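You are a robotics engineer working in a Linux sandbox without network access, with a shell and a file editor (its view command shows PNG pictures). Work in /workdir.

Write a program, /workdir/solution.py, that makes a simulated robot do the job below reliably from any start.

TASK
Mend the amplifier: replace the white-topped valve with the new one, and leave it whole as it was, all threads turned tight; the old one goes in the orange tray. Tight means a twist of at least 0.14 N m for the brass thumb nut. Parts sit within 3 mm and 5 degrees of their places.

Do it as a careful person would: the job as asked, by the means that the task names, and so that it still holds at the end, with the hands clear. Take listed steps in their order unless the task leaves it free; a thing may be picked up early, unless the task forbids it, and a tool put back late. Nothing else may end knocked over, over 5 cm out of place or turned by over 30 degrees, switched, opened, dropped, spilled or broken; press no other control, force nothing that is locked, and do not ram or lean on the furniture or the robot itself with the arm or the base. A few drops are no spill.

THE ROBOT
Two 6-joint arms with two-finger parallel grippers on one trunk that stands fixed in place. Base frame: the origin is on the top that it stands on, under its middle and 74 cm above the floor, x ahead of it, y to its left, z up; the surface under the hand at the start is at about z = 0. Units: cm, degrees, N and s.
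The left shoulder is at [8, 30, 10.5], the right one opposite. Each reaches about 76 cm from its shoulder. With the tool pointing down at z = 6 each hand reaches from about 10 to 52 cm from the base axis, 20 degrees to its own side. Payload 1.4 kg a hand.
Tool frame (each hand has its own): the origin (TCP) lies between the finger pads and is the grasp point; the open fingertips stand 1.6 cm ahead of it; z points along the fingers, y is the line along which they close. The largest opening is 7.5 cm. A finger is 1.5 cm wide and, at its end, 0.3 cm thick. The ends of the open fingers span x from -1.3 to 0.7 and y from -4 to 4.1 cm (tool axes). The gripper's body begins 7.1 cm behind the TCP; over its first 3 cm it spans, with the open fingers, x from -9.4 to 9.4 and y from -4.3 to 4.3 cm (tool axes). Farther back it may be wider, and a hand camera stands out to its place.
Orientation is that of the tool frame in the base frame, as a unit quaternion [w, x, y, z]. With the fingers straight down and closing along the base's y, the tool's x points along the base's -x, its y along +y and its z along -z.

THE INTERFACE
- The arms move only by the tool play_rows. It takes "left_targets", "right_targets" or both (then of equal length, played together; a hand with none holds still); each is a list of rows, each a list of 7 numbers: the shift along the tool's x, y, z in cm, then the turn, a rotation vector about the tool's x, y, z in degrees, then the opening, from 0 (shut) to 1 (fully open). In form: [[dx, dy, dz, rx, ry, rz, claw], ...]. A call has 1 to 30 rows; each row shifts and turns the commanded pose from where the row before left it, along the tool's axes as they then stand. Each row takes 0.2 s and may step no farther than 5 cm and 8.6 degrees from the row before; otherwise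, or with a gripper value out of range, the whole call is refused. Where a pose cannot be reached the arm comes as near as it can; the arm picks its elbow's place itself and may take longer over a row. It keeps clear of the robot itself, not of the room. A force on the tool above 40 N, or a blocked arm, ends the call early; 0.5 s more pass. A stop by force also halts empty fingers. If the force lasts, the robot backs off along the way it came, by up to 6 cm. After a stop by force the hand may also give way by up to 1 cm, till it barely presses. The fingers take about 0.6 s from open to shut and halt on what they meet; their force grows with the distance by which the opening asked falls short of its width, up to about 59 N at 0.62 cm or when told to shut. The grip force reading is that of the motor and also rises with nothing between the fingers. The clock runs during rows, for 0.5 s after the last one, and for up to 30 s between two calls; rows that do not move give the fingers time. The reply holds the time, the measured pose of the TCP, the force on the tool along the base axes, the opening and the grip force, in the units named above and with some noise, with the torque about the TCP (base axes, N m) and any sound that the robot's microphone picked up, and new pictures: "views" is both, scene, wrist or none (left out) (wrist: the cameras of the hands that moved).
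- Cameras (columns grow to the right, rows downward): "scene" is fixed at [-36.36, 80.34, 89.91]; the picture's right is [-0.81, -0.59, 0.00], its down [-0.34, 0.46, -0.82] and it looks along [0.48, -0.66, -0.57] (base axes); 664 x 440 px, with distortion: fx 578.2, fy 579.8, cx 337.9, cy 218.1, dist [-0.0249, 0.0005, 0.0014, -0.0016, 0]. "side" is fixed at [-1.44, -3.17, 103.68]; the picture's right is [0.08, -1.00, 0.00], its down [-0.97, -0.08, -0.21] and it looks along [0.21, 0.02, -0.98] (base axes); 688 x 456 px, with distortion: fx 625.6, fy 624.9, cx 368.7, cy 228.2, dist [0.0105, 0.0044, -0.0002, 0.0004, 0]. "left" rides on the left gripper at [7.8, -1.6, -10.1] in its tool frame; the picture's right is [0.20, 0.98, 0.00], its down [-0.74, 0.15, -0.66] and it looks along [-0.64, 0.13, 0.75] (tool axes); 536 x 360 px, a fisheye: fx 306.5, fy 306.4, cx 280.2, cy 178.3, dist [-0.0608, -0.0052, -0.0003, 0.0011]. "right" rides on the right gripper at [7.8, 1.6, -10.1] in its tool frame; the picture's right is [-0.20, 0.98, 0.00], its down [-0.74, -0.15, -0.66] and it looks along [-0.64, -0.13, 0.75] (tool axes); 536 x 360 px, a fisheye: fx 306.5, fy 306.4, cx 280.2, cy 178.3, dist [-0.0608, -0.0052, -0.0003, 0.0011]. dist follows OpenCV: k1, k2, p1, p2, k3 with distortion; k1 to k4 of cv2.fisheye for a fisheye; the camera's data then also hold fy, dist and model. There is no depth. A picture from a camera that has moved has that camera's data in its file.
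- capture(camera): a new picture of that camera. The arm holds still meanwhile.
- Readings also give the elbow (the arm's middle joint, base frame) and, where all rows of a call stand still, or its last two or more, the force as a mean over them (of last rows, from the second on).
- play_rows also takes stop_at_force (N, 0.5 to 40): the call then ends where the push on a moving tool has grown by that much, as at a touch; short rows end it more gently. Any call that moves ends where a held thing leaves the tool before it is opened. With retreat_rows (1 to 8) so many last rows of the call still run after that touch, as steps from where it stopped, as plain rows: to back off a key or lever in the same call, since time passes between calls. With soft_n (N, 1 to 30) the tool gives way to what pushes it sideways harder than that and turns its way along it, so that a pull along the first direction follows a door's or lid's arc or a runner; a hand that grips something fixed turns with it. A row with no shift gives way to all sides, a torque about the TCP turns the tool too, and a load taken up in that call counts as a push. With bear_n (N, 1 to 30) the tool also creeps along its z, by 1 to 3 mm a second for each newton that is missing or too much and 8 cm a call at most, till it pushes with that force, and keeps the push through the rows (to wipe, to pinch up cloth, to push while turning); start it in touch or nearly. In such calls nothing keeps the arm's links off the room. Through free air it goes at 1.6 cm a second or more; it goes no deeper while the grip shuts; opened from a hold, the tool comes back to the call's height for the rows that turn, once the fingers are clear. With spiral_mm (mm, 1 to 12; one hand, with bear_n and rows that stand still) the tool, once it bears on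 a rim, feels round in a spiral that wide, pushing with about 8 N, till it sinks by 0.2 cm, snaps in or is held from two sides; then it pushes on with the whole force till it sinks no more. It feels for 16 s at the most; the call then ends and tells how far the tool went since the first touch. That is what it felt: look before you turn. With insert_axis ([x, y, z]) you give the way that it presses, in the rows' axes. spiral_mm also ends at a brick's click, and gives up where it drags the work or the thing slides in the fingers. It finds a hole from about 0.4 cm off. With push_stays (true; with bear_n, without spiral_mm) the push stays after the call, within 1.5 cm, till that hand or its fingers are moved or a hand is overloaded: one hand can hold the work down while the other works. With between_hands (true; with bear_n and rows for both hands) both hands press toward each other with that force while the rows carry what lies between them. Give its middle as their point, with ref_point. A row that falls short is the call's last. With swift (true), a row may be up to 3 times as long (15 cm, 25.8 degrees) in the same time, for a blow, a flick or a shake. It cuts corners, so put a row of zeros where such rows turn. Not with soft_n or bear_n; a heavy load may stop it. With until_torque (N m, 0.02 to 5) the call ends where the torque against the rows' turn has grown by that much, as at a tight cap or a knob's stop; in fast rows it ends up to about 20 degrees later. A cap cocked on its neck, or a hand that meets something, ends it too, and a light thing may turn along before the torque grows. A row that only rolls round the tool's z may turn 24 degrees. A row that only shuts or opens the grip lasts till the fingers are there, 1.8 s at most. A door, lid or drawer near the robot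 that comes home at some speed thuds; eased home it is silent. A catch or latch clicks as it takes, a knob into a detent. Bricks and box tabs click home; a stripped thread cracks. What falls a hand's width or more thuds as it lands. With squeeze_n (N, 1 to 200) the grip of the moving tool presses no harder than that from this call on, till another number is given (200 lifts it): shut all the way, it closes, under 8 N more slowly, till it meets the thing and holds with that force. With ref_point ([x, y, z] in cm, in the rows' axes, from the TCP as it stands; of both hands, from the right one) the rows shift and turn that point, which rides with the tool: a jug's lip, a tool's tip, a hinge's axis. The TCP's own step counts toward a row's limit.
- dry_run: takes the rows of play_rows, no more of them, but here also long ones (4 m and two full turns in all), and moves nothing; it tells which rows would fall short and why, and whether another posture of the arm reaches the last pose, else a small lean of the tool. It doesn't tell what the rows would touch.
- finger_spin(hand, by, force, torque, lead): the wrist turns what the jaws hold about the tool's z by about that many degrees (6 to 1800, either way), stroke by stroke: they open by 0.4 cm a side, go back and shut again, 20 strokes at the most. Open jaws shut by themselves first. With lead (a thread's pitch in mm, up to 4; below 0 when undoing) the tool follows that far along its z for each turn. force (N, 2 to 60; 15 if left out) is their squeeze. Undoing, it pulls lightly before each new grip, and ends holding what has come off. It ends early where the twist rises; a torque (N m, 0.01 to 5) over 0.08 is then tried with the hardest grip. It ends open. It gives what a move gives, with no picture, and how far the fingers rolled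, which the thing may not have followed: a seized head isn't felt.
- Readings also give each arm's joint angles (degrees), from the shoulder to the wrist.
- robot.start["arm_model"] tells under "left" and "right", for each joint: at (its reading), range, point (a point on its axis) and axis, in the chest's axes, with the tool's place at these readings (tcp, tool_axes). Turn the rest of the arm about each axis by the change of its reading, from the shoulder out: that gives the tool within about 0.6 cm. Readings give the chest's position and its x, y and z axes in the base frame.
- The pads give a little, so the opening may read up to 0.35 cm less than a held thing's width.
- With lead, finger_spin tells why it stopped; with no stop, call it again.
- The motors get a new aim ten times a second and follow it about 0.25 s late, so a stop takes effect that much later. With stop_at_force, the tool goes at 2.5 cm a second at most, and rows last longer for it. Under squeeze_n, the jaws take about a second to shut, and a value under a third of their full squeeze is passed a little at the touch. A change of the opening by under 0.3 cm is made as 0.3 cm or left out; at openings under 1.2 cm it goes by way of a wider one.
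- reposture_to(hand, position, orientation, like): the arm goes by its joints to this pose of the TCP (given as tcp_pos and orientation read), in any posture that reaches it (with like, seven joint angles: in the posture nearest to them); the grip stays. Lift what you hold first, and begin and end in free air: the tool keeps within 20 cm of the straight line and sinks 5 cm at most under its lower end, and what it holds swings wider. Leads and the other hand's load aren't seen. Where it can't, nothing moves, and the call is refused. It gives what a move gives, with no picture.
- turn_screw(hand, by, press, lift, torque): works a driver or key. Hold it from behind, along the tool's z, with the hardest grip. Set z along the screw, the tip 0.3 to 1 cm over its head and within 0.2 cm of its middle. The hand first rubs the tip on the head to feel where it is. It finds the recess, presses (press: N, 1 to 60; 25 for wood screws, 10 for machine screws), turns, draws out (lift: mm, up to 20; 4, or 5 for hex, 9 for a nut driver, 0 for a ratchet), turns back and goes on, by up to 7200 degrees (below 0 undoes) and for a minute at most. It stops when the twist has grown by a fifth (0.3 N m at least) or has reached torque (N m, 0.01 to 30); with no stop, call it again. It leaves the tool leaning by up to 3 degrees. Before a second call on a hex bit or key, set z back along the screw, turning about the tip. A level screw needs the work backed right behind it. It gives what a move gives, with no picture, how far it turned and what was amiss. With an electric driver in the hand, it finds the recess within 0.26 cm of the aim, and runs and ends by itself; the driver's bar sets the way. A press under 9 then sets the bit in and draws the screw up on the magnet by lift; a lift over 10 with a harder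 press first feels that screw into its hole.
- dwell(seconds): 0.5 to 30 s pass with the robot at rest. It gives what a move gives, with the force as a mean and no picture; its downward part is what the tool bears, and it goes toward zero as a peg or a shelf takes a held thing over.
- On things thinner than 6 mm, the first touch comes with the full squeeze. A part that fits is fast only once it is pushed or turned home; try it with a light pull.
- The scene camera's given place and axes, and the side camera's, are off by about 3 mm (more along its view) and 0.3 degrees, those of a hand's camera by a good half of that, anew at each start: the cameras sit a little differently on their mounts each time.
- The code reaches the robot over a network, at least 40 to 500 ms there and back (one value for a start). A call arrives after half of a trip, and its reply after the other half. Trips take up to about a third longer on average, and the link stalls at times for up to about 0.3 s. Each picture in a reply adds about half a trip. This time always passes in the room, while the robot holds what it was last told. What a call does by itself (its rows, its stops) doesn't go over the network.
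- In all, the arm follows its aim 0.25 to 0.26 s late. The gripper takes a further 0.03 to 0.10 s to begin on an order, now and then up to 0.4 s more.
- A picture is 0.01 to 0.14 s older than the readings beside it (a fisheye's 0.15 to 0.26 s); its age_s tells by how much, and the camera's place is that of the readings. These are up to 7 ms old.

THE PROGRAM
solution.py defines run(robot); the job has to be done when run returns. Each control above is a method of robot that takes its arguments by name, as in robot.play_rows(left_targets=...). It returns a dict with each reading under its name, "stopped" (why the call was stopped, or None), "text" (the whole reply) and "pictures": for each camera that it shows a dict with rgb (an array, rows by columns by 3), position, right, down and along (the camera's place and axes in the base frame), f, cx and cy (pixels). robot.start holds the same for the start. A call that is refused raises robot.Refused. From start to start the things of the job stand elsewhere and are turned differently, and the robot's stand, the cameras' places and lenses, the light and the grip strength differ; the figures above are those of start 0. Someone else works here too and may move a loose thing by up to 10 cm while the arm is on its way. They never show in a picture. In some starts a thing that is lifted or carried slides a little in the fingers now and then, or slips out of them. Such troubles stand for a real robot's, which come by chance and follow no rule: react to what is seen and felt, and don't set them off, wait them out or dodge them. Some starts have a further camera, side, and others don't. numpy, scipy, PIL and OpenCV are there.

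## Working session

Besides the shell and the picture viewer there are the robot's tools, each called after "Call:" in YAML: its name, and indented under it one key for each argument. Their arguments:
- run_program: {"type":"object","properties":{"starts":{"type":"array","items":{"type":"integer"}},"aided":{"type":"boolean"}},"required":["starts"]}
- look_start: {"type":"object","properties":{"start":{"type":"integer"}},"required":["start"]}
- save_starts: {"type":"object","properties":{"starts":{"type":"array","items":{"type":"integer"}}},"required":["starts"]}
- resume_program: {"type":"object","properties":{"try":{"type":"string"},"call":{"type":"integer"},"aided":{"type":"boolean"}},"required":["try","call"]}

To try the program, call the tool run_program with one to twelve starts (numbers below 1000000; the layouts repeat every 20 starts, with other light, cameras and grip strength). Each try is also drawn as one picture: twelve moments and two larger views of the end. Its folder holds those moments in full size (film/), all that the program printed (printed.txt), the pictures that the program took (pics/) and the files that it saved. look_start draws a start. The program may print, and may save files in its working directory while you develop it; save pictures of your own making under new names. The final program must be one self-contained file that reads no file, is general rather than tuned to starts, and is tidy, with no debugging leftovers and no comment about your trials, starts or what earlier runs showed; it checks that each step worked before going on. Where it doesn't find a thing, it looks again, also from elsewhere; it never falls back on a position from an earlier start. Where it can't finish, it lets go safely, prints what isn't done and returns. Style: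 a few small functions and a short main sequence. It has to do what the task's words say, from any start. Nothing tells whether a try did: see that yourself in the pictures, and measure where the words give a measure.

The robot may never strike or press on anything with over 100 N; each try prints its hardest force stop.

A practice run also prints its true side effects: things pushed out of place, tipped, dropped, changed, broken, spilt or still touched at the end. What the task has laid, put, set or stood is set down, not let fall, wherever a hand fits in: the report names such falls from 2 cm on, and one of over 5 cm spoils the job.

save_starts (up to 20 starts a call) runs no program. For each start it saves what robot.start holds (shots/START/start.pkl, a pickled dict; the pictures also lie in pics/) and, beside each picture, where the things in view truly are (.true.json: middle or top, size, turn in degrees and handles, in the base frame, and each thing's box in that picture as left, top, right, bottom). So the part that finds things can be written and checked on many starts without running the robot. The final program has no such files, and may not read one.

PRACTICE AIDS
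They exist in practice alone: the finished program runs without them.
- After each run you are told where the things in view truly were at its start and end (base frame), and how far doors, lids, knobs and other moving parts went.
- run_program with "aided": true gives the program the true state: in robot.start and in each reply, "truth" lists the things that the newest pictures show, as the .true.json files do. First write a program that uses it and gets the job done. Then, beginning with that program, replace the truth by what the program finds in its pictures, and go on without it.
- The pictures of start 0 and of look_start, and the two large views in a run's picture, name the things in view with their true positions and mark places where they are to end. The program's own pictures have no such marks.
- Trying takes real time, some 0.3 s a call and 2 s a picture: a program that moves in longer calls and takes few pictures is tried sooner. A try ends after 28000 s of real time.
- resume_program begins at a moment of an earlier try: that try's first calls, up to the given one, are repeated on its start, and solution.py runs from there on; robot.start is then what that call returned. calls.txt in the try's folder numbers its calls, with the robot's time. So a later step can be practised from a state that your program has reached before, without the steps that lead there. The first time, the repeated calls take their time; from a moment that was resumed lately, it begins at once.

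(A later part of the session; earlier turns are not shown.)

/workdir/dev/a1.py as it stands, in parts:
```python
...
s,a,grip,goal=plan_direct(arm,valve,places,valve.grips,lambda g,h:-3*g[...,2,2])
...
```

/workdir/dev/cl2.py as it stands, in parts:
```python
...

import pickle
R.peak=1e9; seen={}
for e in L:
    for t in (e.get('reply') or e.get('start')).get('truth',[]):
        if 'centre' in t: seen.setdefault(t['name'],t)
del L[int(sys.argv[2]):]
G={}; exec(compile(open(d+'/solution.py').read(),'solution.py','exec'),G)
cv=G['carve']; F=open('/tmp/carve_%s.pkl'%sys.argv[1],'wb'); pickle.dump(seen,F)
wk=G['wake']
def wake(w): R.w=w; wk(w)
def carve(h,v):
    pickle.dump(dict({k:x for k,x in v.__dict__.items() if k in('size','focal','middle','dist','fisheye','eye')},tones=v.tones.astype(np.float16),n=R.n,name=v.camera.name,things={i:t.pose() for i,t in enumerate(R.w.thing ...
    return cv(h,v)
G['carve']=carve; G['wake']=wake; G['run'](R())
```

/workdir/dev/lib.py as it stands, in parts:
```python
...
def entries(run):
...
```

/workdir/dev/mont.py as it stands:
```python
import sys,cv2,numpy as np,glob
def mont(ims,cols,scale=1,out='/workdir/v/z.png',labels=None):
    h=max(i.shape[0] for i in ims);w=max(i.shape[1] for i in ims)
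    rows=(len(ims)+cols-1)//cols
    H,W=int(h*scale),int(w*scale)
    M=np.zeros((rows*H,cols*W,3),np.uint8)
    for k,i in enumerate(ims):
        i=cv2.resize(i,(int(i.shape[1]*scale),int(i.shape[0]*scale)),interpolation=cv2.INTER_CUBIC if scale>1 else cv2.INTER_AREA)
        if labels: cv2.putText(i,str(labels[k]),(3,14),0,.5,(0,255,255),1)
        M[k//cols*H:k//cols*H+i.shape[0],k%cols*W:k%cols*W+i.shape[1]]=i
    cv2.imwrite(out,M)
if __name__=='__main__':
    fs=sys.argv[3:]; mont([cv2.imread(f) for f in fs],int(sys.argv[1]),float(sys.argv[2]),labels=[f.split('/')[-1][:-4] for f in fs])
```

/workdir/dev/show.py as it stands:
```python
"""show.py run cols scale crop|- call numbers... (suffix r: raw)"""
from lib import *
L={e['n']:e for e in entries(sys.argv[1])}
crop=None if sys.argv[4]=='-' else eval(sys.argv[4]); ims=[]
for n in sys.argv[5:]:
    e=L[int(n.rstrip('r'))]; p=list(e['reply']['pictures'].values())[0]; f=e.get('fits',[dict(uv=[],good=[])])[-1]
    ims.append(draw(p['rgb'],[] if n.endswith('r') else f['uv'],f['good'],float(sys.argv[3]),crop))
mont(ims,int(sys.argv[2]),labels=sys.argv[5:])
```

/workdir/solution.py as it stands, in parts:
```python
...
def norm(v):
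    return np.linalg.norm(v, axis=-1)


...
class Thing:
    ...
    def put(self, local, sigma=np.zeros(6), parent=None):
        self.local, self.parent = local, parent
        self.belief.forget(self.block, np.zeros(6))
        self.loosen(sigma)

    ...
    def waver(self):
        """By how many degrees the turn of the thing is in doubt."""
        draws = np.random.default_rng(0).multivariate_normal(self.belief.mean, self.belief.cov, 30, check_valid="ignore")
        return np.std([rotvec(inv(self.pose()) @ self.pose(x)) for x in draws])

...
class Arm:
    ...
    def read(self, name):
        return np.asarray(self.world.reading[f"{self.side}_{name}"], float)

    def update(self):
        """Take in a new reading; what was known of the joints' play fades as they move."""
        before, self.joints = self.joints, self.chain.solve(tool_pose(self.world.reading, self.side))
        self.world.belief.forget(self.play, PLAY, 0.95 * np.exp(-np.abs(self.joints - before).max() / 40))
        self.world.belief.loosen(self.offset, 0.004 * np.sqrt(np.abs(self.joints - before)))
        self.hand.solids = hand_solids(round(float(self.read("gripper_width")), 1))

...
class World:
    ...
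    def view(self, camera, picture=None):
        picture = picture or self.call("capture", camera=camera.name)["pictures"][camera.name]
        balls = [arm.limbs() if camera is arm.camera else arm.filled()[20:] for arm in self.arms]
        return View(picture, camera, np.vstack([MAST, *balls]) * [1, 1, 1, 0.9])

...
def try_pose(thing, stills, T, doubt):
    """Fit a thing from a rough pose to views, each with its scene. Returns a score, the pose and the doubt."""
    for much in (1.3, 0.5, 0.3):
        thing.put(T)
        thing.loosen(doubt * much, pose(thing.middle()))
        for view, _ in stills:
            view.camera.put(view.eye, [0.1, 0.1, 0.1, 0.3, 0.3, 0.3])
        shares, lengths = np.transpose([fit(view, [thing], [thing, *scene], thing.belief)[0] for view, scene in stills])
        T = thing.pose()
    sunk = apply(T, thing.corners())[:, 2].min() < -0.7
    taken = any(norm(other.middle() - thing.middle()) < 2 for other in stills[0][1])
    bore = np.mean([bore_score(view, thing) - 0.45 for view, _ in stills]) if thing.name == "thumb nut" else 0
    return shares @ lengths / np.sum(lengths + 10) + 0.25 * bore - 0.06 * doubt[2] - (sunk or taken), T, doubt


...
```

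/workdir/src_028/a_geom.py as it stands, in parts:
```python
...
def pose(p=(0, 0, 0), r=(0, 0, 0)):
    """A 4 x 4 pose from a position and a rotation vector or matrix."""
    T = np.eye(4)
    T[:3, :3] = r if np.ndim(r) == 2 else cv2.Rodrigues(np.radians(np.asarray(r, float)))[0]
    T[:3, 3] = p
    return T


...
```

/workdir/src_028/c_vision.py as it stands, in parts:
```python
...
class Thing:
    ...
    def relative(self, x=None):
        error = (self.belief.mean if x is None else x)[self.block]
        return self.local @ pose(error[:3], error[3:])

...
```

```bash
cd /workdir; ls runs/028_start114/pics | head -20; cat src/f_colour.py src/g_world.py
```

```text
000_left.json
000_left.png
000_right.json
000_right.png
000_scene.json
000_scene.png
000_side.json
000_side.png
006_scene.json
006_scene.png
007_side.json
007_side.png
008_scene.json
008_scene.png
009_side.json
009_side.png
013_scene.json
013_scene.png
014_side.json
014_side.png
# ---------------------------------------------------------------- colours on the table

CELL, TALLEST = 0.5, 28
GRID = np.stack(np.meshgrid(np.arange(-15, 70, CELL), np.arange(-65, 65, CELL), [0], indexing="ij"), -1)[:, :, 0]
WORKSPACE = (abs(GRID[..., 0] - 33) < 27) & (abs(GRID[..., 1]) < 48) & (norm(abs(GRID) - [3, 30, 0]) > 10)
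TABLE = tones(COLOURS["table"])


def colour_cast(view):
    """How far the most common colour of the table's top is from the supposed one."""
    seen, inside = view.probe(view.tones, GRID)
    seen, cast = seen[inside & (abs(GRID[..., 0] - 20) < 25) & (abs(GRID[..., 1]) < 48)] - TABLE, np.zeros(3)
    for width in (0.12, 0.08, 0.05, 0.04, 0.03, 0.03):
        cast = np.average(seen, 0, np.exp(-0.5 * (norm((seen - cast) * [0.4, 1, 1]) / width) ** 2) + 1e-12)
    return cast.astype(np.float32)


def likeness(seen, colour):
    tone = tones(COLOURS[colour])
    off = norm((seen - tone) * [0.4 if colour in ("table", "metal") else 1, 1, 1])
    return np.exp(-0.5 * (off / (0.05 + 0.3 * norm(tone - TABLE))) ** 2)


def bare_table(view):
    off = cv2.GaussianBlur(view.tones, (0, 0), 1) - TABLE
    alike = (norm(off[..., 1:]) < 0.042) & (abs(off[..., 0] + 0.04) < 0.17)
    patches, _ = ndimage.label(ndimage.binary_opening(alike, iterations=2))
    return np.float32((patches > 0) & (np.bincount(patches.ravel()) > 1200)[patches])


def carve(heights, view):
    """Lower the heights, one for each square cm, to where the view surely sees the bare table past them."""
    levels, border = np.arange(TALLEST)[:, None, None], max(2, int(1.5 * np.radians(view.camera.waver()) * view.focal[0]))
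    P("  carve", view.camera.name, border)  # DEV
    bare, inside = view.probe(ndimage.minimum_filter(bare_table(view), 2 * border + 1), GRID[::2, ::2] + levels[..., None] * UP)
    return np.where(inside & (bare > 0.9), np.minimum(levels, heights), heights).min(0)


def depth_image(view, things):
    uv = np.mgrid[2:view.size[1]:4, 2:view.size[0]:4][::-1].transpose(1, 2, 0)
    depth = first_hits(view, things, uv.reshape(-1, 2))[1].reshape(uv.shape[:2])
    return cv2.resize(np.float32(depth), view.size, interpolation=cv2.INTER_NEAREST)


def top_view(thing):
    """For each colour the points at which it shows from above, when the thing lies on the table."""
    rest, eye = thing.rests[0], UP * 500
    corners = apply(rest, thing.corners())
    low, high = corners.min(0) - 1.2, corners.max(0) + 1.2
    step = norm(high - low) / 45
    ground = np.array([(x, y, 0) for x in np.arange(low[0], high[0], step) for y in np.arange(low[1], high[1], step)])
    rays = unit(ground - eye)
    depths = np.array([solid.depth(apply(inv(rest), eye), rays @ rest[:3, :3]) for solid in thing.solids] + [norm(ground - eye)])
    colours = np.array([solid.colour for solid in thing.solids] + ["table"])[depths.argmin(0)]
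    points = eye + rays * depths.min(0)[:, None]
    return {colour: points[colours == colour] for colour in sorted(set(colours) - {"glass", "hole", "bore", "ivory"})}


def candidates(views, thing):
    """The places on the table (poses) where the views best show the colours of the thing."""
    images = [np.dstack([view.tones, view.depth, bare_table(view)]) for view in views]

    @functools.cache
    def layer(z):
        seen, inside = map(np.array, zip(*[view.probe(image, GRID + UP * z) for view, image in zip(views, images)]))
        clear = inside & (seen[..., 3] > [norm(GRID + UP * z - view.eye[:3, 3]) - 1 for view in views])
        return seen[..., :3], clear, (seen[..., 4] * inside).max(0)

    def evidence(colour, z):
        seen, clear, bare = layer(z)
        alike = clear * likeness(seen, colour)
        return np.maximum(bare, alike.max(0)) if colour == "table" else (1 - bare) * alike.sum(0) / (clear.sum(0) + 0.4)

    yaws, parts, edges = np.arange(0, 1 if thing.round else 360, 10), top_view(thing), (np.arange(-31, 31) + 0.5) * CELL
    score = np.float32([WORKSPACE] * len(yaws))
    for colour, points in parts.items():
        share, levels = np.zeros_like(score), np.round(points[:, 2] / 0.7) * 0.7
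        for z in np.unique(levels):
            image = np.float32(evidence(colour, z))
            for k, yaw in enumerate(yaws):
                kernel = np.histogram2d(*apply(turned(yaw), points[levels == z])[:, :2].T, edges)[0]
                share[k] += cv2.filter2D(image, -1, kernel / len(points), borderType=cv2.BORDER_CONSTANT)
        score *= (0.05 + np.abs(share)) ** (1 / len(parts))
    peaks = np.argwhere((score > 0.28) & (score == ndimage.maximum_filter(score, (11, 11, 11), mode="wrap")))
    peaks = peaks[np.argsort(-score[tuple(peaks.T)])[:4]]
    P("candidates", thing.name, [(round(float(score[k, i, j]), 2), *GRID[i, j, :2].tolist(), int(yaws[k])) for k, i, j in peaks])  # DEV
    return [pose(GRID[i, j]) @ turned(yaws[k]) for k, i, j in peaks]


def bore_score(view, nut):
    """How nearly (0 to 1) the darkest spot on a nut lies at the nearer end of its bore."""
    C = inv(view.camera.pose()) @ nut.pose()
    end = NUT_HEIGHT * (inv(C)[2, 3] > 0)
    brightness = np.array([sample(view.tones, view.pixels(apply(C, lathe([ring]))))[:, 0] for ring in ((0.18, end), (0.4, end), (0.7, NUT_HEIGHT / 2))])
    return max(0, np.median(brightness[2]) - np.median(brightness[0])) / (np.median(brightness[2]) - brightness.min() + 0.01)


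def roll_score(view, valve, scene):
    """How much the pins and the mark of a valve look as they do in the view."""
    uv = view.pixels(apply(inv(view.camera.pose()) @ valve.pose(), rod(1.6, 0, 3.4)))
    uv = np.stack(np.meshgrid(*np.linspace(uv.min(0), uv.max(0), 60).T), -1).reshape(-1, 2).clip(0, view.size - 1)
    brightness, _, yellowness = sample(view.tones, uv).T
    colours = np.array([solid.colour if solid else "table" for solid in first_hits(view, scene, uv)[0]])
    pins = (yellowness[colours == "brass"] - 0.5) * 3
    mark = (brightness[colours == "ivory"] - np.average(brightness, weights=(colours == "brown") + 1e-6) - 0.17) * 3
    return pins.clip(-1, 1).sum() + mark.clip(-0.5, 0.5).sum()


# ---------------------------------------------------------------- the room

PAD = np.array([-0.2, 0.0, 1.0])
AROUND = np.arange(0, 360, 15)
NUT_GRIP = np.array([0.0, 0.0, 0.95])
FLAT = np.array([1.0, 1.0, 0.0, 0.0, 0.0, 8.0])
ASKEW = np.array([1.0, 1.0, 1.0, 8.0, 8.0, 8.0])
IN_SOCKET = np.array([0.0, 0.0, 0.0, 0.2, 0.2, 0.0])
IN_FINGERS = np.array([0.025, 0.01, 0.06, 0.3, 1.0, 0.7])


def grips_at(point, yaws, tilts):
    """Tool poses from above with the pads at a point, the camera towards each yaw and lowered by each tilt."""
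    return np.array([pose(point, UP * yaw) @ upside_down(0) @ pose(r=(0, -tilt, 0)) @ pose(-PAD)
                     for tilt in tilts for yaw in yaws])


def upside_down(height):
    return pose(UP * height, (180, 0, 0))


def lying(radius, middle):
    """The pose of a round thing on its side."""
    return pose(UP * radius, (0, 90, 0)) @ pose(UP * -middle)


class World:
    """The robot, its last reading and what is known of the things around it.

    A thing has `rests`, the poses in which it can lie on the table. One that is handled also has a `seat` on the amplifier,
    the `ends` at which it is fitted, `grips`, its `width` between the fingers, their `squeeze`, the `lift` that frees it
    and `balls` that fill it.
    """

    def __init__(self, robot):
        self.robot, self.reading, self.belief = robot, dict(robot.start), Belief()
        self.things, self.rng = [], np.random.default_rng(0)
        self.amplifier = self.add("amplifier", amplifier_solids(), rests=[turned(a) @ pose((0, -3.2, 0)) for a in (0, -25, 25, 180)])
        self.tray = self.add("tray", tray_solids(), rests=[turned(angle) for angle in (0, 60, 120)])
        self.holder = self.add("valve holder", holder_solids(), rests=[pose()], round=True)
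        along = np.vstack([grips_at((x, 0, abs(tilt) / 100 - 0.7), (0, 180), [tilt]) for x in (0, -6, 6) for tilt in range(-30, 31, 5)])
        self.guard = self.add("guard", guard_solids(), rests=[pose(UP * GUARD_DEPTH), upside_down(0)], seat=pose(UP * GUARD_Z),
                              width=5.2, squeeze=50, lift=3.3, ends=[(x, 0, 0) for x in STUDS],
                              grips=np.vstack([along, upside_down(-GUARD_DEPTH) @ along]),
                              balls=np.array([(x, y, -0.7, 0.7) for x in np.linspace(-10.5, 10.5, 15) for y in (-2, 2)]))
        nut = dict(rests=[pose(), upside_down(NUT_HEIGHT)] + [turned(a) @ lying(1.03, 0.8) for a in AROUND[::3]],
                   width=2.1, squeeze=25, lift=1.9, ends=[UP * 0], round=True,
                   grips=np.vstack([grips_at(UP * z, AROUND, range(-180, 180, 9)) for z in (0.35, 0.95, 1.15)]),
                   balls=np.array([(0, 0, 0.75, 1.1)]))
        self.nuts = [self.add("thumb nut", nut_solids(), seat=pose((x, 0, GUARD_Z)), **nut) for x in STUDS]
        across = [grips_at(UP * z, AROUND, sign * np.arange(60, 140, 15)) @ pose(UP * depth)
                  for z in (2.2, 3, 5.2, 7.3) for sign in (-1, 1) for depth in (0, 0.3)]
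        valve = dict(rests=[turned(a) @ lying(1.47, 5.2) for a in (0, 180)], width=2.9, squeeze=25, lift=3.6, ends=[UP * 0], keyed=True,
                     grips=np.vstack([grips_at(UP * 7.3, AROUND, range(4, 47, 6)), *across]),
                     balls=np.array([(0, 0, 0.9, 1)] + [(0, 0, z, 1.5) for z in (2.4, 3.8, 5.2, 6.7, 8.1)]))
        self.valves = [self.add("valve", valve_solids("glass"), seat=pose((x, 0, SEAT_Z), UP * -90), **valve) for x in SOCKETS]
        self.new, self.old = self.add("new valve", valve_solids("getter"), **valve), None
        self.arms = [Arm(self, "left"), Arm(self, "right")]
        self.hands = [arm.hand for arm in self.arms]
        self.cameras = [Thing(name, [], self.belief) for name in ("scene", "side") if name in robot.start["pictures"]]
        for camera in self.cameras:
            camera.put(camera_pose(robot.start["pictures"][camera.name]), [0.3, 0.3, 0.6, 0.33, 0.33, 0.33])
        self.heights = np.full(GRID[::2, ::2, 0].shape, TALLEST)
        self.clutter = np.full((1, 1, 1), 50.0)

    def add(self, name, solids, **traits):
        self.things.append(Thing(name, solids, self.belief, **traits))
        return self.things[-1]

    def call(self, control, **arguments):
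        reply = getattr(self.robot, control)(**arguments)
        self.reading.update(reply)
        for arm in self.arms:
            arm.update()
        self.trace(control, arguments, reply)  # DEV
        for arm in self.arms:
            arm.check_hold()
        return reply

    def other(self, arm):
        return self.arms[arm is self.arms[0]]

    def placed(self):
        lost = [thing for thing in self.things if thing.local is None]
        return [thing for thing in self.things if thing not in lost and thing.parent not in lost]

    def scene(self):
        return self.placed() + self.hands

    def assembly(self):
        return [thing for thing in self.placed() if self.amplifier in (thing, thing.parent)]

    def view(self, camera, picture=None):
        picture = picture or self.call("capture", camera=camera.name)["pictures"][camera.name]
        balls = [arm.limbs() if camera is arm.camera else arm.filled()[20:] for arm in self.arms]
        return View(picture, camera, np.vstack([MAST, *balls]) * [1, 1, 1, 0.9])

    def needed(self, thing):
        """The share of its outline that a thing has to show: less if the fingers feel it, more for the guard's rows of like holes."""
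        return 0.25 if thing.parent in self.arms else 0.72 if thing is self.guard and not thing.parent else 0.42

    def match(self, view, things):
        """Fit things to a view. Returns those that it shows, with the share of outline found; others change nothing."""
        things, saved = list(dict.fromkeys(things)), self.belief.save()
        while things:
            shares, lengths = np.transpose(fit(view, things, self.scene(), self.belief))
            self.note(view, things, shares, lengths)  # DEV
            surplus = shares + (lengths < 10) - [self.needed(thing) for thing in things]
            if surplus.min() > 0:
                view.eye = view.camera.pose()
                return {thing: share for thing, share, length in zip(things, shares, lengths) if length >= 10}
            self.belief.restore(saved)
            things.pop(surplus.argmin())
        return {}

    def doubt(self, thing, much):
        """Allow for a thing having slid in the fingers or on the table, or leaning in its socket."""
        if thing.keyed and thing.parent is self.amplifier:
            thing.loosen(IN_SOCKET * much)
        if thing.parent in self.arms:
            thing.loosen(IN_FINGERS * much, thing.parent.tool() @ pose(PAD))
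        else:
            (thing.parent or thing).loosen(FLAT * 0.04 * much, pose(thing.middle()))

    def confirm(self, arm, thing):
        """Look at a thing again, together with the amplifier. Returns all that was seen."""
        view, trials = self.view(arm.camera), []
        for loose in {self.amplifier, self.guard} & set(self.assembly()):
            loose.loosen(FLAT * 0.015)
        saved = self.belief.save()
        for much in (0.3, 9):
            self.belief.restore(saved)
            self.doubt(thing, much)
            seen = self.match(view, self.assembly() + [thing])
            trials.append((seen.get(thing, 0) - 0.015 * much, seen, self.belief.save()))
            if trials[0][0] > 0.85:
                break
        _, seen, saved = max(trials, key=lambda trial: trial[0])
        self.belief.restore(saved)
        if thing not in seen:
            raise Failed(f"the {thing.name} is not where it was")
        return seen

    def chart(self, views):
        """Map all that is neither bare table nor a known thing as clutter."""
        for view in views:
            self.heights = carve(self.heights, view)
        self.heights[self.distance(GRID[::2, ::2] + UP * 1.5, clutter=False) < 1.5] = 0
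        free = np.arange(45) >= ndimage.grey_opening(self.heights, 2)[..., None]
        self.clutter = ndimage.distance_transform_edt(free) - 0.5

    def avoid(self, points):
        """Map the table under these points as clutter, though no view has shown any there."""
        self.heights = np.maximum(self.heights, 6 * (norm(GRID[::2, ::2, None, :2] - points[:, :2]).min(-1) < 2))
        self.chart([])

    def distance(self, points, ignore=(), clutter=True):
        """How far points are from the things and the clutter."""
        flat = points.reshape(-1, 3)
        least = ndimage.map_coordinates(self.clutter, (flat - GRID[0, 0]).T, order=1, mode="nearest") + 50 * (not clutter)
        for thing in self.placed():
            if thing not in ignore:
                local = apply(inv(thing.pose()), flat)
                close = np.flatnonzero(np.einsum("ij,ij->i", local, local) < (norm(thing.corners()).max() + 7) ** 2)
                for solid in (s for s in thing.solids if s.hard and len(close)):
                    near = close[norm(local[close] - solid.centre) < solid.radius + 7]
                    least[near] = np.minimum(least[near], solid.distance(local[near]))
        return least.reshape(points.shape[:-1])
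```

```bash
cd /workdir; sed -n 60,260p runs/028_start114/log.txt | grep -v "carve\|viewpoint" | cut -c1-150 | awk '!/recognise/ || /\[0\.[2-9]| 0\.[2-9]/' | head -90; cd dev; python3 show.py '028_start114' 2 1 - 8 9 2>&1 | tail -2
```

```text
recognise amplifier [0.32 0.32 0.31 0.26] [19.81  6.72  0.  ] lean 0
candidates amplifier [(0.49, 22.0, 5.5, 260), (0.42, 24.0, 5.0, 30), (0.4, 55.0, -46.5, 190), (0.4, 46.0, -45.5, 200)]
recognise amplifier [0.35 0.29 0.37 0.24] [19.98  7.1   0.  ] lean 0
recognise amplifier [0.05 0.16 0.24 0.04] [25.92  5.25  0.  ] lean 0
MISHAP the amplifier is nowhere to be seen [('look_round', 1296), ('find_amplifier', 1275), ('locate', 1241)]
===== look_round 1 t 222.6 call 80
candidates amplifier [(0.37, 52.5, -15.0, 0), (0.36, 51.5, -18.0, 20), (0.36, 50.0, -18.5, 300), (0.36, 38.5, -37.0, 170)]
candidates amplifier [(0.35, 38.5, -37.0, 170), (0.35, 46.5, -38.0, 220), (0.34, 39.5, -43.0, 200), (0.34, 24.5, -33.0, 120)]
candidates amplifier [(0.39, 20.5, -3.0, 320), (0.39, 52.5, -15.0, 0), (0.37, 50.0, -18.5, 290), (0.37, 47.5, -39.5, 210)]
recognise amplifier [0.19 0.19 0.42 0.21] [25.17 -2.88  0.  ] lean 0
candidates amplifier [(0.38, 52.5, -15.0, 0), (0.38, 20.5, -3.0, 320), (0.37, 50.0, -18.5, 300), (0.37, 47.0, -40.0, 210)]
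recognise amplifier [0.21 0.08 0.17 0.14] [ 55.15 -18.05   0.  ] lean 0
candidates amplifier [(0.43, 22.0, 6.5, 270), (0.39, 52.5, -15.0, 0), (0.39, 51.0, -44.5, 200), (0.39, 50.0, -18.5, 290)]
recognise amplifier [0.2  0.21 0.2  0.09] [19.78  7.    0.  ] lean 0
candidates amplifier [(0.5, 22.0, 6.0, 270), (0.41, 23.0, 4.5, 30), (0.39, 51.5, -45.5, 200), (0.39, 45.0, -5.5, 300)]
recognise amplifier [0.25 0.25 0.25 0.24] [19.71  6.92  0.  ] lean 0
MISHAP the amplifier is nowhere to be seen [('check_places', 1856), ('find_again', 1838), ('find_amplifier', 1275), ('locate', 1241)]
===== look_round 2 t 463.1 call 161
candidates amplifier [(0.36, 39.0, -37.0, 170), (0.36, 51.5, -18.0, 20), (0.36, 50.0, -18.5, 300), (0.36, 47.5, -39.5, 210)]
candidates amplifier [(0.35, 39.0, -37.0, 170), (0.34, 46.5, -38.0, 220), (0.34, 39.5, -43.0, 200), (0.34, 24.0, -33.0, 120)]
candidates amplifier [(0.39, 20.5, -3.0, 320), (0.38, 52.5, -15.0, 0), (0.37, 50.0, -18.5, 290), (0.37, 47.0, -40.0, 210)]
recognise amplifier [0.18 0.15 0.42 0.2 ] [25.18 -2.9   0.  ] lean 0
candidates amplifier [(0.42, 23.0, 6.5, 270), (0.38, 23.5, 5.5, 20), (0.38, 52.5, -15.0, 0), (0.37, 50.0, -18.5, 290)]
recognise amplifier [0.32 0.32 0.33 0.17] [18.44  8.41  0.  ] lean 0
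candidates amplifier [(0.46, 23.0, 6.5, 260), (0.38, 43.0, -3.0, 260), (0.38, 24.5, 4.5, 140), (0.38, 52.5, -15.0, 0)]
recognise amplifier [0.21 0.24 0.22 0.2 ] [19.85  7.32  0.  ] lean 0
recognise amplifier [0.08 0.2  0.13 0.06] [26.07  6.89  0.  ] lean 0
candidates amplifier [(0.51, 23.0, 6.5, 260), (0.4, 24.0, 5.0, 30), (0.4, 52.5, -41.5, 160), (0.4, 56.0, -47.0, 190)]
                               ~~~~~~~~~~~~~~~~~~~~~~~~~~~~~~~~~~~~~^^^
IndexError: list index out of range
```

```bash
cd /workdir; ls runs/028_start114/pics | grep png | head -40 | tr '\n' ' '; sed -n 260,300p runs/028_start114/log.txt | cut -c1-150; python3 - <<'E'
import cv2,glob,numpy as np
d='/workdir/runs/028_start114/pics/'
ims=[cv2.resize(cv2.imread(d+n),(664,440)) for n in ('008_scene.png','009_side.png')]
fs=sorted(glob.glob(d+'0[2-7]*_right.png'))
print([f[-13:] for f in fs])
ims+= [cv2.resize(cv2.imread(f),(664,440)) for f in (fs[0],fs[2])]
cv2.imwrite('/workdir/v/z.png',np.vstack([np.hstack(ims[:2]),np.hstack(ims[2:])]))
E
```

```text
000_left.png 000_right.png 000_scene.png 000_side.png 006_scene.png 007_side.png 008_scene.png 009_side.png 013_scene.png 014_side.png 018_scene.png 019_side.png 020_scene.png 021_side.png 025_right.png 027_right.png 030_right.png 033_right.png 035_right.png 038_right.png 040_right.png 045_left.png 049_right.png 052_right.png 054_right.png 057_right.png 061_left.png 065_right.png 069_left.png 073_right.png 077_left.png 081_right.png 085_left.png 089_right.png 092_right.png 095_left.png 099_right.png 1001_right.png 1009_scene.png 1010_side.png   viewpoint left [20.75  6.59  6.44] 3.9
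recognise amplifier [0.62 0.61 0.61 0.09] [19.69  5.41  0.  ] lean 0
  #234 look le ampli 0.67/207
  carve left 9
  carve scene 4
  carve side 6
candidates amplifier [(0.37, 52.5, -15.0, 0), (0.36, 50.0, -18.5, 290), (0.36, 39.0, -37.0, 170), (0.36, 47.5, -39.5, 210)]
recognise amplifier [0.81 0.81 0.8  0.45] [19.41  5.65  0.  ] lean 0
  #237 look sc ampli 0.91/80
  carve scene 3
  viewpoint right [21.55  5.44  8.25] 3.2
  #239 look ri ampli 0.67/251 guard 0.97/362 nut 0.00/0 nut 0.95/43 valve 0.71/14 valve 0.71/14 valve 0.63/19
  carve right 3
  viewpoint right [21.35  5.51  8.25] 3.0
  #241 look ri ampli 0.71/324 guard 0.77/316 nut 1.00/26 nut 0.75/8 valve 0.86/14 valve 0.76/17 valve 0.81/16
  carve right 3
  viewpoint right [21.32  5.5   8.25] 3.9
  #243 look ri ampli 0.57/349 guard 0.86/265 nut 0.70/10 nut 1.00/17 valve 0.86/14 valve 0.65/20 valve 0.55/20
  carve right 3
  viewpoint left [21.28  5.37  8.25] 3.2
  #246 look le ampli 0.73/301 guard 0.49/161 nut 1.00/18 nut 0.74/19 valve 0.90/39 valve 0.91/35 valve 0.84/32
  carve left 3
  viewpoint left [21.59  5.32  8.25] 2.5
  #248 look le ampli 0.71/249 guard 0.93/310 nut 0.97/37 nut 0.95/21 valve 1.00/4 valve 1.00/5 valve 1.00/4
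  carve left 2
  viewpoint left [21.54  5.37  8.25] 3.1
  #250 look le ampli 0.59/264 guard 0.93/332 nut 1.00/35 nut 1.00/21 valve 0.00/0 valve 1.00/1 valve 1.00/1
  carve left 2
  #251 look sc ampli 0.81/48 guard 0.71/21 nut 0.83/12 nut 0.00/0 valve 0.00/0 valve 0.00/0 valve 0.00/0
  carve scene 2
  #252 look si ampli 0.73/67 guard 0.99/139 nut 1.00/16 nut 0.00/0 valve 0.89/9 valve 0.00/0 valve 0.00/0
  carve side 3
  viewpoint left [36 22  0] 4.4
  #254 look le ampli 0.63/309 guard 0.88/148 nut 1.00/30 nut 0.00/0 valve 0.71/21 valve 0.79/19 valve 0.77/13
  carve left 2
  viewpoint right [20 20  0] 3.5
  #257 look ri ampli 0.67/117 guard 0.94/111 nut 0.97/37 nut 0.00/0 valve 0.40/5 valve 0.00/0 valve 0.00/0
  carve right 2
  viewpoint right [40  4  0] 3.9
  #261 look ri ampli 0.21/124 guard 0.00/0 nut 0.00/0 nut 0.00/0 valve 0.00/0 valve 0.00/0 valve 0.00/0
  #261 look ri guard 0.00/0 nut 0.00/0 nut 0.00/0 valve 0.00/0 valve 0.00/0 valve 0.00/0
['025_right.png', '027_right.png', '030_right.png', '033_right.png', '035_right.png', '038_right.png', '040_right.png', '049_right.png', '052_right.png', '054_right.png', '057_right.png', '065_right.png', '073_right.png']
```

View /workdir/v/z.png

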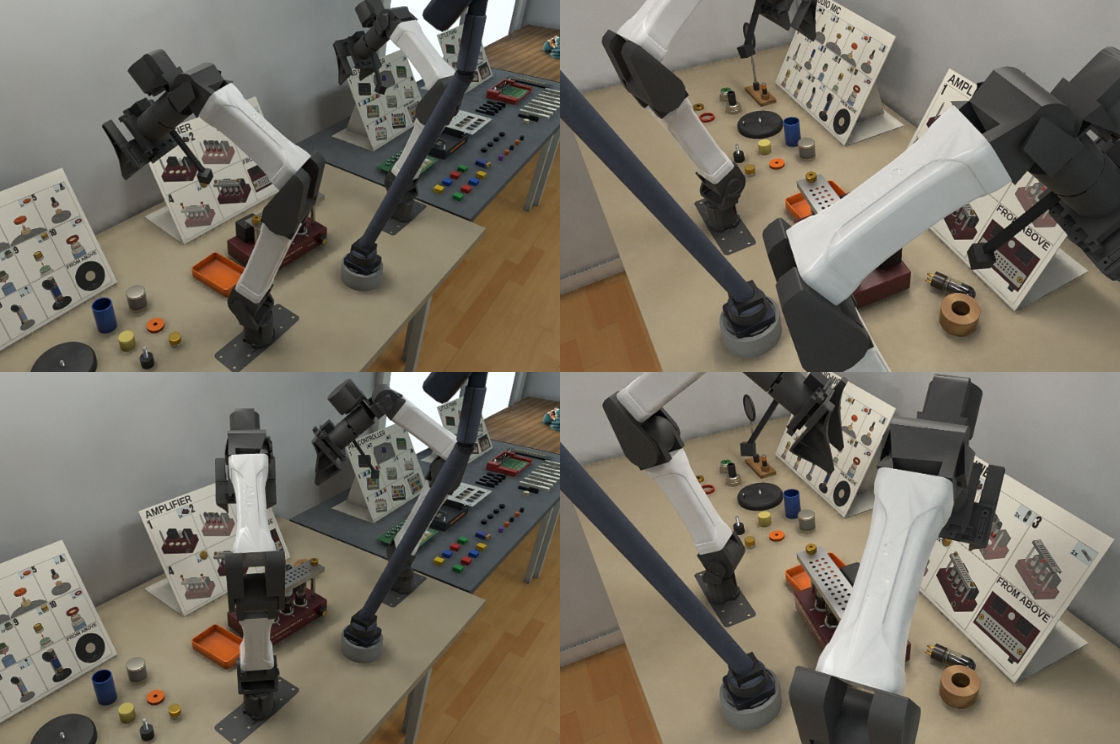

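```bash
cd /workdir; python3 - <<'E'
import cv2,glob,numpy as np
d='/workdir/runs/028_start114/pics/'
ims=[cv2.resize(cv2.imread(d+n),(560,372)) for n in ('013_scene.png','014_side.png','018_scene.png','019_side.png')]
cv2.imwrite('/workdir/v/z.png',np.vstack([np.hstack(ims[:2]),np.hstack(ims[2:])]))
E
cat dev/exact.py; cat dev/ampe.py; grep -n "REST\b" src/*.py | head; grep -h "^candidates amplifier" runs/02[68]_*/log.txt | awk '{print $3,$4,$5,$6,$7}' | head -0; for r in runs/02[68]_*; do echo $r $(grep -c "^candidates amplifier" $r/log.txt) $(grep -m1 "^candidates amplifier" $r/log.txt | cut -c22-80); done
```

```text
"""exact.py run : replay a run's own solution.py on its logged replies, reporting memory"""
import sys,os,glob,resource,time,numpy as np
from lib import entries,Pic
L=entries(sys.argv[1]); d=glob.glob('/workdir/runs/'+sys.argv[1])[0]
for e in L: e.pop('fits',None)
os.makedirs('/tmp/exact',exist_ok=True); os.chdir('/tmp/exact')
class R:
    class Refused(Exception): pass
    start=L[0]['start']; n=0; peak=0
    def __getattr__(s,name):
        def f(**a):
            R.n+=1
            if R.n>=len(L): print('end of log',name,rss()); os._exit(0)
            e=L[R.n]
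            if e['control']!=name: print('diverged at',R.n,name,e['control']); os._exit(0)
            pk=resource.getrusage(0).ru_maxrss//1024
            if pk>R.peak+40: R.peak=pk; print(R.n,'rss',rss(),'peak',pk,flush=True)
            r=dict(e['reply']); r['pictures']={c:dict(p,rgb=np.ascontiguousarray(p['rgb'])) for c,p in (r.get('pictures') or {}).items()}
            return r
        return f
G={}; exec(compile(open(d+'/solution.py').read(),'solution.py','exec'),G); print('base',rss()); G['run'](R())
from rp import *
import lib
lib.P=lambda *a:None
data=pickle.load(open('/tmp/ampdata.pkl','rb'))
part=int(sys.argv[1])
for n,(st,caps) in list(data.items())[part::2]:
    class R: start=st
    w=World(R); World.note=lambda *a:None
    A=amp_truth(st['truth'])
    for c in w.cameras: c.cast=colour_cast(w.view(c,st['pictures'][c.name]))
    for k in range(2,len(caps),2):
        w.reading.update(caps[k][3])
        for a in w.arms: a.update()
        views=[w.view(c,x[2]) for c,x in zip(w.cameras,caps[k:k+2])]
        for v in views: v.depth=depth_image(v,w.scene())
        for use in ([views],[views,views[:1]])[k==2]:
            amp=w.amplifier; out=[]; t0=time.time()
            for place in candidates(use,amp)[:2]:
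                E=inv(A)@place@amp.rests[0]; s='(%.0fcm %.0f)'%(norm((inv(A@inv(amp.rests[0]))@place)[:2,3]),rotvec(E)[2])
                for v in use:
                    amp.put(place); twin=amp.twin(Belief()); amp.local=None
                    parts=[Thing(p.name,p.solids,twin.belief,local=p.seat,parent=twin) for p in (w.guard,*w.nuts,*w.valves)]
                    vv=copy.copy(v); vv.camera=v.camera.twin(twin.belief); still=[(vv,parts+[h.twin(Belief()) for h in w.hands])]
                    good,bad=[0],[0]
                    for a in (0,-25,25,180):
                        sc,T,_=try_pose(twin,still,place@turned(a)@amp.rests[0],FLAT); E=inv(A)@T
                        (good if norm(E[:3,3])<2 and abs(rotvec(E)[2])<4 else bad).append(sc)
                    s+=' %.2f/%.2f'%(max(good),max(bad))
                out.append(s)
            print(n,k//2,len(use),' | '.join(out),'%.0fs'%(time.time()-t0),flush=True)
src/e_arm.py:5:REST = np.array([15.0, -20.0, 75.0, 75.0, 90.0, 0.0])
src/e_arm.py:94:        other = self.world.other(self).filled(REST) if other is None else other
src/e_arm.py:126:                step = rng.normal(size=6) * [12, 8, 8, 10, 12, 20] + (REST - path[-1]) * [0, 0.4, 0.6, 0.3, 0.3, 0]
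src/e_arm.py:191:        if np.abs(self.joints - REST).max() > 2:
src/e_arm.py:197:            self.travel(REST)
src/f_colour.py:42:    return cv2.resize(np.float32(depth), view.size, interpolation=cv2.INTER_NEAREST)
src/h_find.py:29:        world.other(arm).travel(REST)
src/h_find.py:143:        world.other(arm).travel(REST)
src/h_find.py:192:            arm.travel(REST + np.eye(6)[0] * swing)
src/h_find.py:239:        arm.travel(REST)
runs/026_start100 2 [(0.48, 23.5, -1.0, 260), (0.44, 24.0, -1.5, 90), (0.43, 31
runs/026_start101 1 [(0.48, 28.0, 2.0, 20), (0.47, 21.0, 4.5, 300), (0.41, 20.0
runs/026_start102 4 [(0.43, 50.5, -18.5, 270), (0.4, 52.5, -18.5, 0), (0.38, 51
runs/026_start103 4 [(0.39, 15.0, 5.5, 280), (0.37, 54.0, -21.5, 320), (0.37, 4
runs/026_start104 2 [(0.45, 18.0, -6.0, 280), (0.38, 14.0, 3.0, 300), (0.36, 52
runs/026_start105 3 [(0.51, 26.0, -5.5, 270), (0.43, 34.5, -5.0, 100), (0.42, 2
runs/026_start106 3 [(0.56, 18.0, 4.5, 270), (0.42, 26.5, 5.0, 100), (0.41, 20.
runs/026_start107 1 [(0.4, 26.5, -4.0, 250), (0.39, 21.5, -13.0, 350), (0.38, 5
runs/026_start108 3 [(0.58, 16.0, -1.5, 270), (0.42, 12.0, 6.5, 200), (0.41, 16
runs/026_start109 2 [(0.52, 17.0, 5.5, 290), (0.41, 19.5, 5.0, 50), (0.4, 18.5,
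runs/026_start110 1 [(0.46, 16.0, 3.0, 260), (0.38, 17.0, 1.0, 30), (0.38, 46.5
runs/026_start111 1 [(0.51, 26.5, 5.5, 220), (0.4, 31.5, -1.0, 40), (0.39, 26.0
runs/028_start112 1 [(0.42, 22.5, 8.0, 290), (0.41, 18.5, 10.5, 250), (0.38, 38
runs/028_start113 3 [(0.51, 31.0, -3.0, 280), (0.38, 33.5, -2.5, 160), (0.36, 3
runs/028_start114 19 [(0.37, 51.5, -18.0, 20), (0.36, 39.0, -37.0, 170), (0.36,
runs/028_start115 1 [(0.52, 19.0, 2.0, 280), (0.38, 21.0, 0.0, 50), (0.38, 14.5
runs/028_start116 2 [(0.41, 24.5, 3.5, 230), (0.38, 54.5, -47.5, 180), (0.37, 3
runs/028_start117 4 [(0.38, 24.5, -8.5, 330), (0.35, 51.5, -37.0, 170), (0.35,
runs/028_start118 4 [(0.39, 23.0, 6.0, 240), (0.39, 17.5, -1.5, 230), (0.36, 59
runs/028_start119 2 [(0.61, 22.5, -8.0, 230), (0.45, 29.0, -13.5, 50), (0.44, 2
runs/028_start120 3 [(0.35, 48.0, -21.0, 260), (0.35, 52.5, -22.0, 300), (0.35,
runs/028_start121 5 [(0.34, 19.5, 13.5, 210), (0.34, 55.0, -44.0, 180), (0.34,
runs/028_start122 5 [(0.43, 52.5, -16.5, 270), (0.4, 48.5, -9.5, 300), (0.4, 54
runs/028_start123 1 [(0.42, 14.0, 4.0, 280), (0.41, 16.5, -2.0, 330), (0.4, 50.
```

View /workdir/v/z.png

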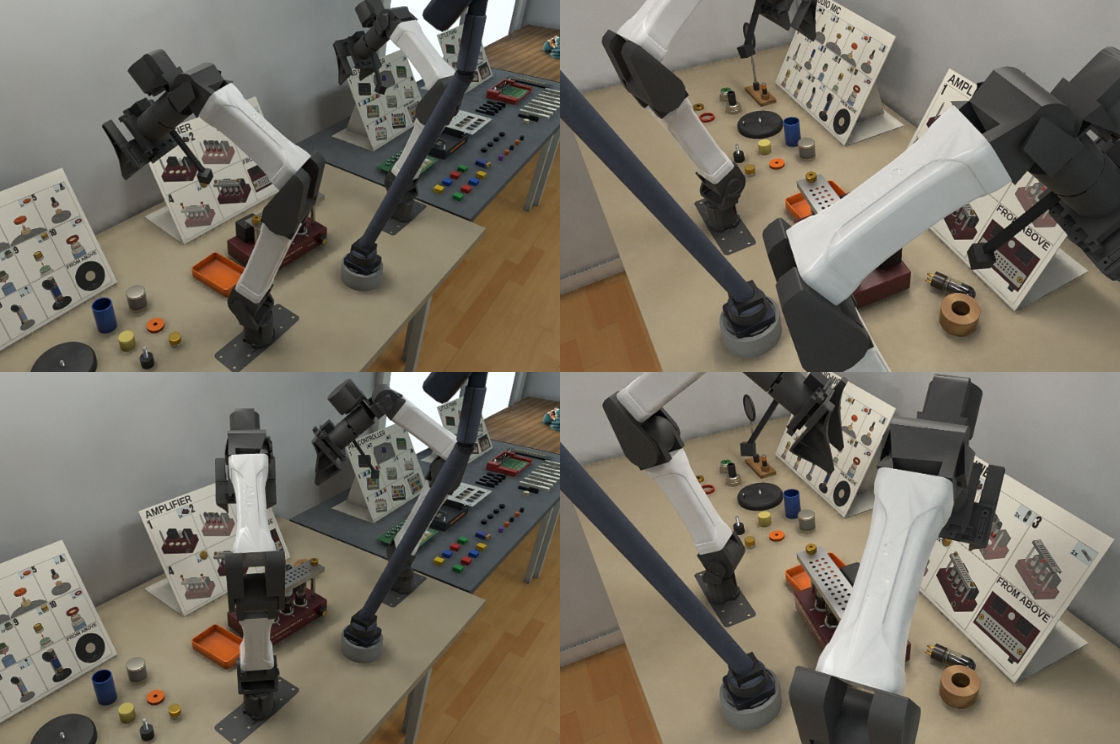

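```bash
cd /workdir/dev; cat > exact4.py <<'E'
"""exact4.py run : replay; at each hand-camera amplifier recognition also score it with the camera's real doubt"""
import sys,os,glob,numpy as np,copy
from lib import entries
L=entries(sys.argv[1]); d=glob.glob('/workdir/runs/'+sys.argv[1])[0]
final=None
for e in L[:400]:
    for f in e.get('fits',[]):
        l,p=f['state']['things'][0]
        if l is not None: final=(l,f['state']['mean'][:6])
for e in L: e.pop('fits',None)
os.makedirs('/tmp/exact%s'%sys.argv[1],exist_ok=True); os.chdir('/tmp/exact%s'%sys.argv[1])
class R:
    class Refused(Exception): pass
    start=L[0]['start']; n=0
    def __getattr__(s,name):
        def f(**a):
            R.n+=1; e=L[R.n]
            if e['control']!=name: print('diverged at',R.n,flush=True); os._exit(0)
            r=dict(e['reply']); r['pictures']={c:dict(p,rgb=np.ascontiguousarray(p['rgb'])) for c,p in (r.get('pictures') or {}).items()}
            return r
        return f
src=open(d+'/solution.py').read().replace("view.camera.put(view.eye, [0.1, 0.1, 0.1, 0.3, 0.3, 0.3])","view.camera.put(view.eye, np.array([0.1, 0.1, 0.1, 0.3, 0.3, 0.3])*WAV[0]/.3)")
G=dict(WAV=[.3]); exec(compile(src,'solution.py','exec'),G)
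A=final[0]@G['pose'](final[1][:3],final[1][3:])
tp,rec=G['try_pose'],G['recognise']; cur={}
def recognise(world,views,thing,poses,askew=False):
    if thing.name!='amplifier': return rec(world,views,thing,poses,askew)
    views=list(views); cur['w']=views[0].camera.waver() if views[0].camera.parent else 0; cur['out']=[]
    r=rec(world,views,thing,poses,askew)
    if cur['w']:
        E=G['inv'](A)@poses[0]
        print('#%d waver %.1f off %.0fcm %.0fdeg |'%(R.n,cur['w'],np.linalg.norm(E[:3,3]),G['rotvec'](E)[2]),' '.join(cur['out']),r,flush=True)
    cur['w']=0
    return r
def mark(r):
    E=G['inv'](A)@r[1]; return '%.2f%s'%(r[0],'*'*bool(np.linalg.norm(E[:3,3])<3 and abs(G['rotvec'](E)[2])<7))
def try_pose(thing,stills,T,doubt):
    if cur.get('w'):
        G['WAV'][0]=cur['w']; new=tp(thing,stills,T,doubt); G['WAV'][0]=.3
    old=tp(thing,stills,T,doubt)
    if cur.get('w'): cur['out'].append(mark(old)+'>'+mark(new))
    return old
def calibrate(*a): sys.stdout.flush(); os._exit(0)
G.update(try_pose=try_pose,recognise=recognise,calibrate=calibrate); G['run'](R())
E
for r in ../runs/02[5-8]_*; do n=$(awk '/candidates valve holder/{exit} /viewpoint/{v=1} /^recognise amplifier/&&v{c++} END{print c+0}' $r/log.txt); [ $n -gt 0 ] && echo $(basename $r) $n; done; time python3 exact4.py 028_start114
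```

```text
025_start29 8
025_start38 9
025_start5 1
025_start6 8
026_start102 1
026_start103 2
027_start38 5
028_start114 82
028_start117 1
028_start121 5
028_start122 2
#23 waver 2.1 off 11cm 56deg | 0.05>0.05 0.15>0.12 0.09>0.15 0.08>0.08 False
#25 waver 2.2 off 5cm 16deg | 0.34*>0.59* 0.11>0.59* 0.04>0.59 0.13>0.28 False
#27 waver 2.3 off 41cm 96deg | 0.16>0.16 0.06>0.15 0.11>0.21 0.05>0.15 False
#29 waver 2.2 off 37cm 26deg | 0.17>0.17 0.18>0.17 0.04>0.06 0.07>0.13 False
#39 waver 2.4 off 3cm -4deg | 0.32*>0.33* 0.32*>0.40* 0.31*>0.40* 0.26>0.28 False
#41 waver 2.3 off 41cm 96deg | 0.04>0.15 0.04>0.06 0.06>0.14 0.03>0.13 False
#43 waver 2.4 off 37cm 26deg | 0.19>0.15 0.18>0.15 0.06>0.07 0.06>0.11 False
#45 waver 2.3 off 50cm -54deg | 0.02>0.01 0.00>0.02 0.00>0.03 0.03>0.03 False
#71 waver 2.3 off 1cm -4deg | 0.35*>0.42* 0.29*>0.39* 0.37*>0.40* 0.24>0.21 False
diverged at 73
real	1m11.974s
user	1m46.788s
sys	0m1.016s
```

```bash
cd /workdir/dev
python3 - <<'E'
s=open('exact4.py').read()
s=s[:s.index("tp,rec=")]+'''
import pickle
rec=G['recognise']; OUT=[]
def recognise(world,views,thing,poses,askew=False):
    views=list(views); v=views[0]
    if thing.name=='amplifier' and v.camera.parent:
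        vd={k:x for k,x in v.__dict__.items() if k!='camera'}
        OUT.append(dict(n=R.n,view=vd,waver=v.camera.waver(),poses=poses,A=A,hands=[(h.pose(),float(a.read('gripper_width'))) for h,a in zip(world.hands,world.arms)],
            parts=[p.relative() for p in world.things if p.parent is thing]))
        pickle.dump(OUT,open('/tmp/handamp_%s.pkl'%sys.argv[1],'wb'))
    return rec(world,views,thing,poses,askew)
def calibrate(*a): os._exit(0)
G.update(recognise=recognise,calibrate=calibrate); G['run'](R())
'''
s=s.replace("*WAV[0]/.3","")
open('exact5.py','w').write(s)
E
time (for r in 025_start29 025_start38 025_start5 025_start6 026_start102 026_start103 027_start38 028_start114 028_start117 028_start121 028_start122; do echo $r; done | OMP_NUM_THREADS=1 OPENBLAS_NUM_THREADS=1 xargs -P2 -n1 timeout 250 python3 exact5.py); ls -la /tmp/handamp*
```

```text
test: hand find
5, world.needed(thing)):
               ^^^^^^^^^^^^^^^^^^^^^^^^^^^^^^
  File "/workdir/dev/exact5.py", line 32, in recognise
    OUT.append(dict(n=R.n,view=vd,waver=v.camera.waver(),poses=poses,A=A,hands=[(h.pose(),float(a.read('gripper_width'))) for h,a in zip(world.hands,world.arms)],
                                        ^^^^^^^^^^^^^^
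AttributeError: 'Thing' object has no attribute 'waver'

test: no side
5, world.needed(thing)):
               ^^^^^^^^^^^^^^^^^^^^^^^^^^^^^^
  File "/workdir/dev/exact5.py", line 32, in recognise
    OUT.append(dict(n=R.n,view=vd,waver=v.camera.waver(),poses=poses,A=A,hands=[(h.pose(),float(a.read('gripper_width'))) for h,a in zip(world.hands,world.arms)],
                                        ^^^^^^^^^^^^^^
AttributeError: 'Thing' object has no attribute 'waver'

test: hand find
5, world.needed(thing)):
               ^^^^^^^^^^^^^^^^^^^^^^^^^^^^^^
  File "/workdir/dev/exact5.py", line 32, in recognise
    OUT.append(dict(n=R.n,view=vd,waver=v.camera.waver(),poses=poses,A=A,hands=[(h.pose(),float(a.read('gripper_width'))) for h,a in zip(world.hands,world.arms)],
                                        ^^^^^^^^^^^^^^
AttributeError: 'Thing' object has no attribute 'waver'

diverged at 73
-rw-r--r-- 1 agent agent  4636247 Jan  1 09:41 /tmp/handamp_026_start102.pkl
-rw-r--r-- 1 agent agent 23179292 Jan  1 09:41 /tmp/handamp_027_start38.pkl
-rw-r--r-- 1 agent agent 41722336 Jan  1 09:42 /tmp/handamp_028_start114.pkl
-rw-r--r-- 1 agent agent  4636247 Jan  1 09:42 /tmp/handamp_028_start117.pkl
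-rw-r--r-- 1 agent agent 23179292 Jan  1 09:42 /tmp/handamp_028_start121.pkl
real	2m33.865s
user	4m41.433s
sys	0m4.340s
```

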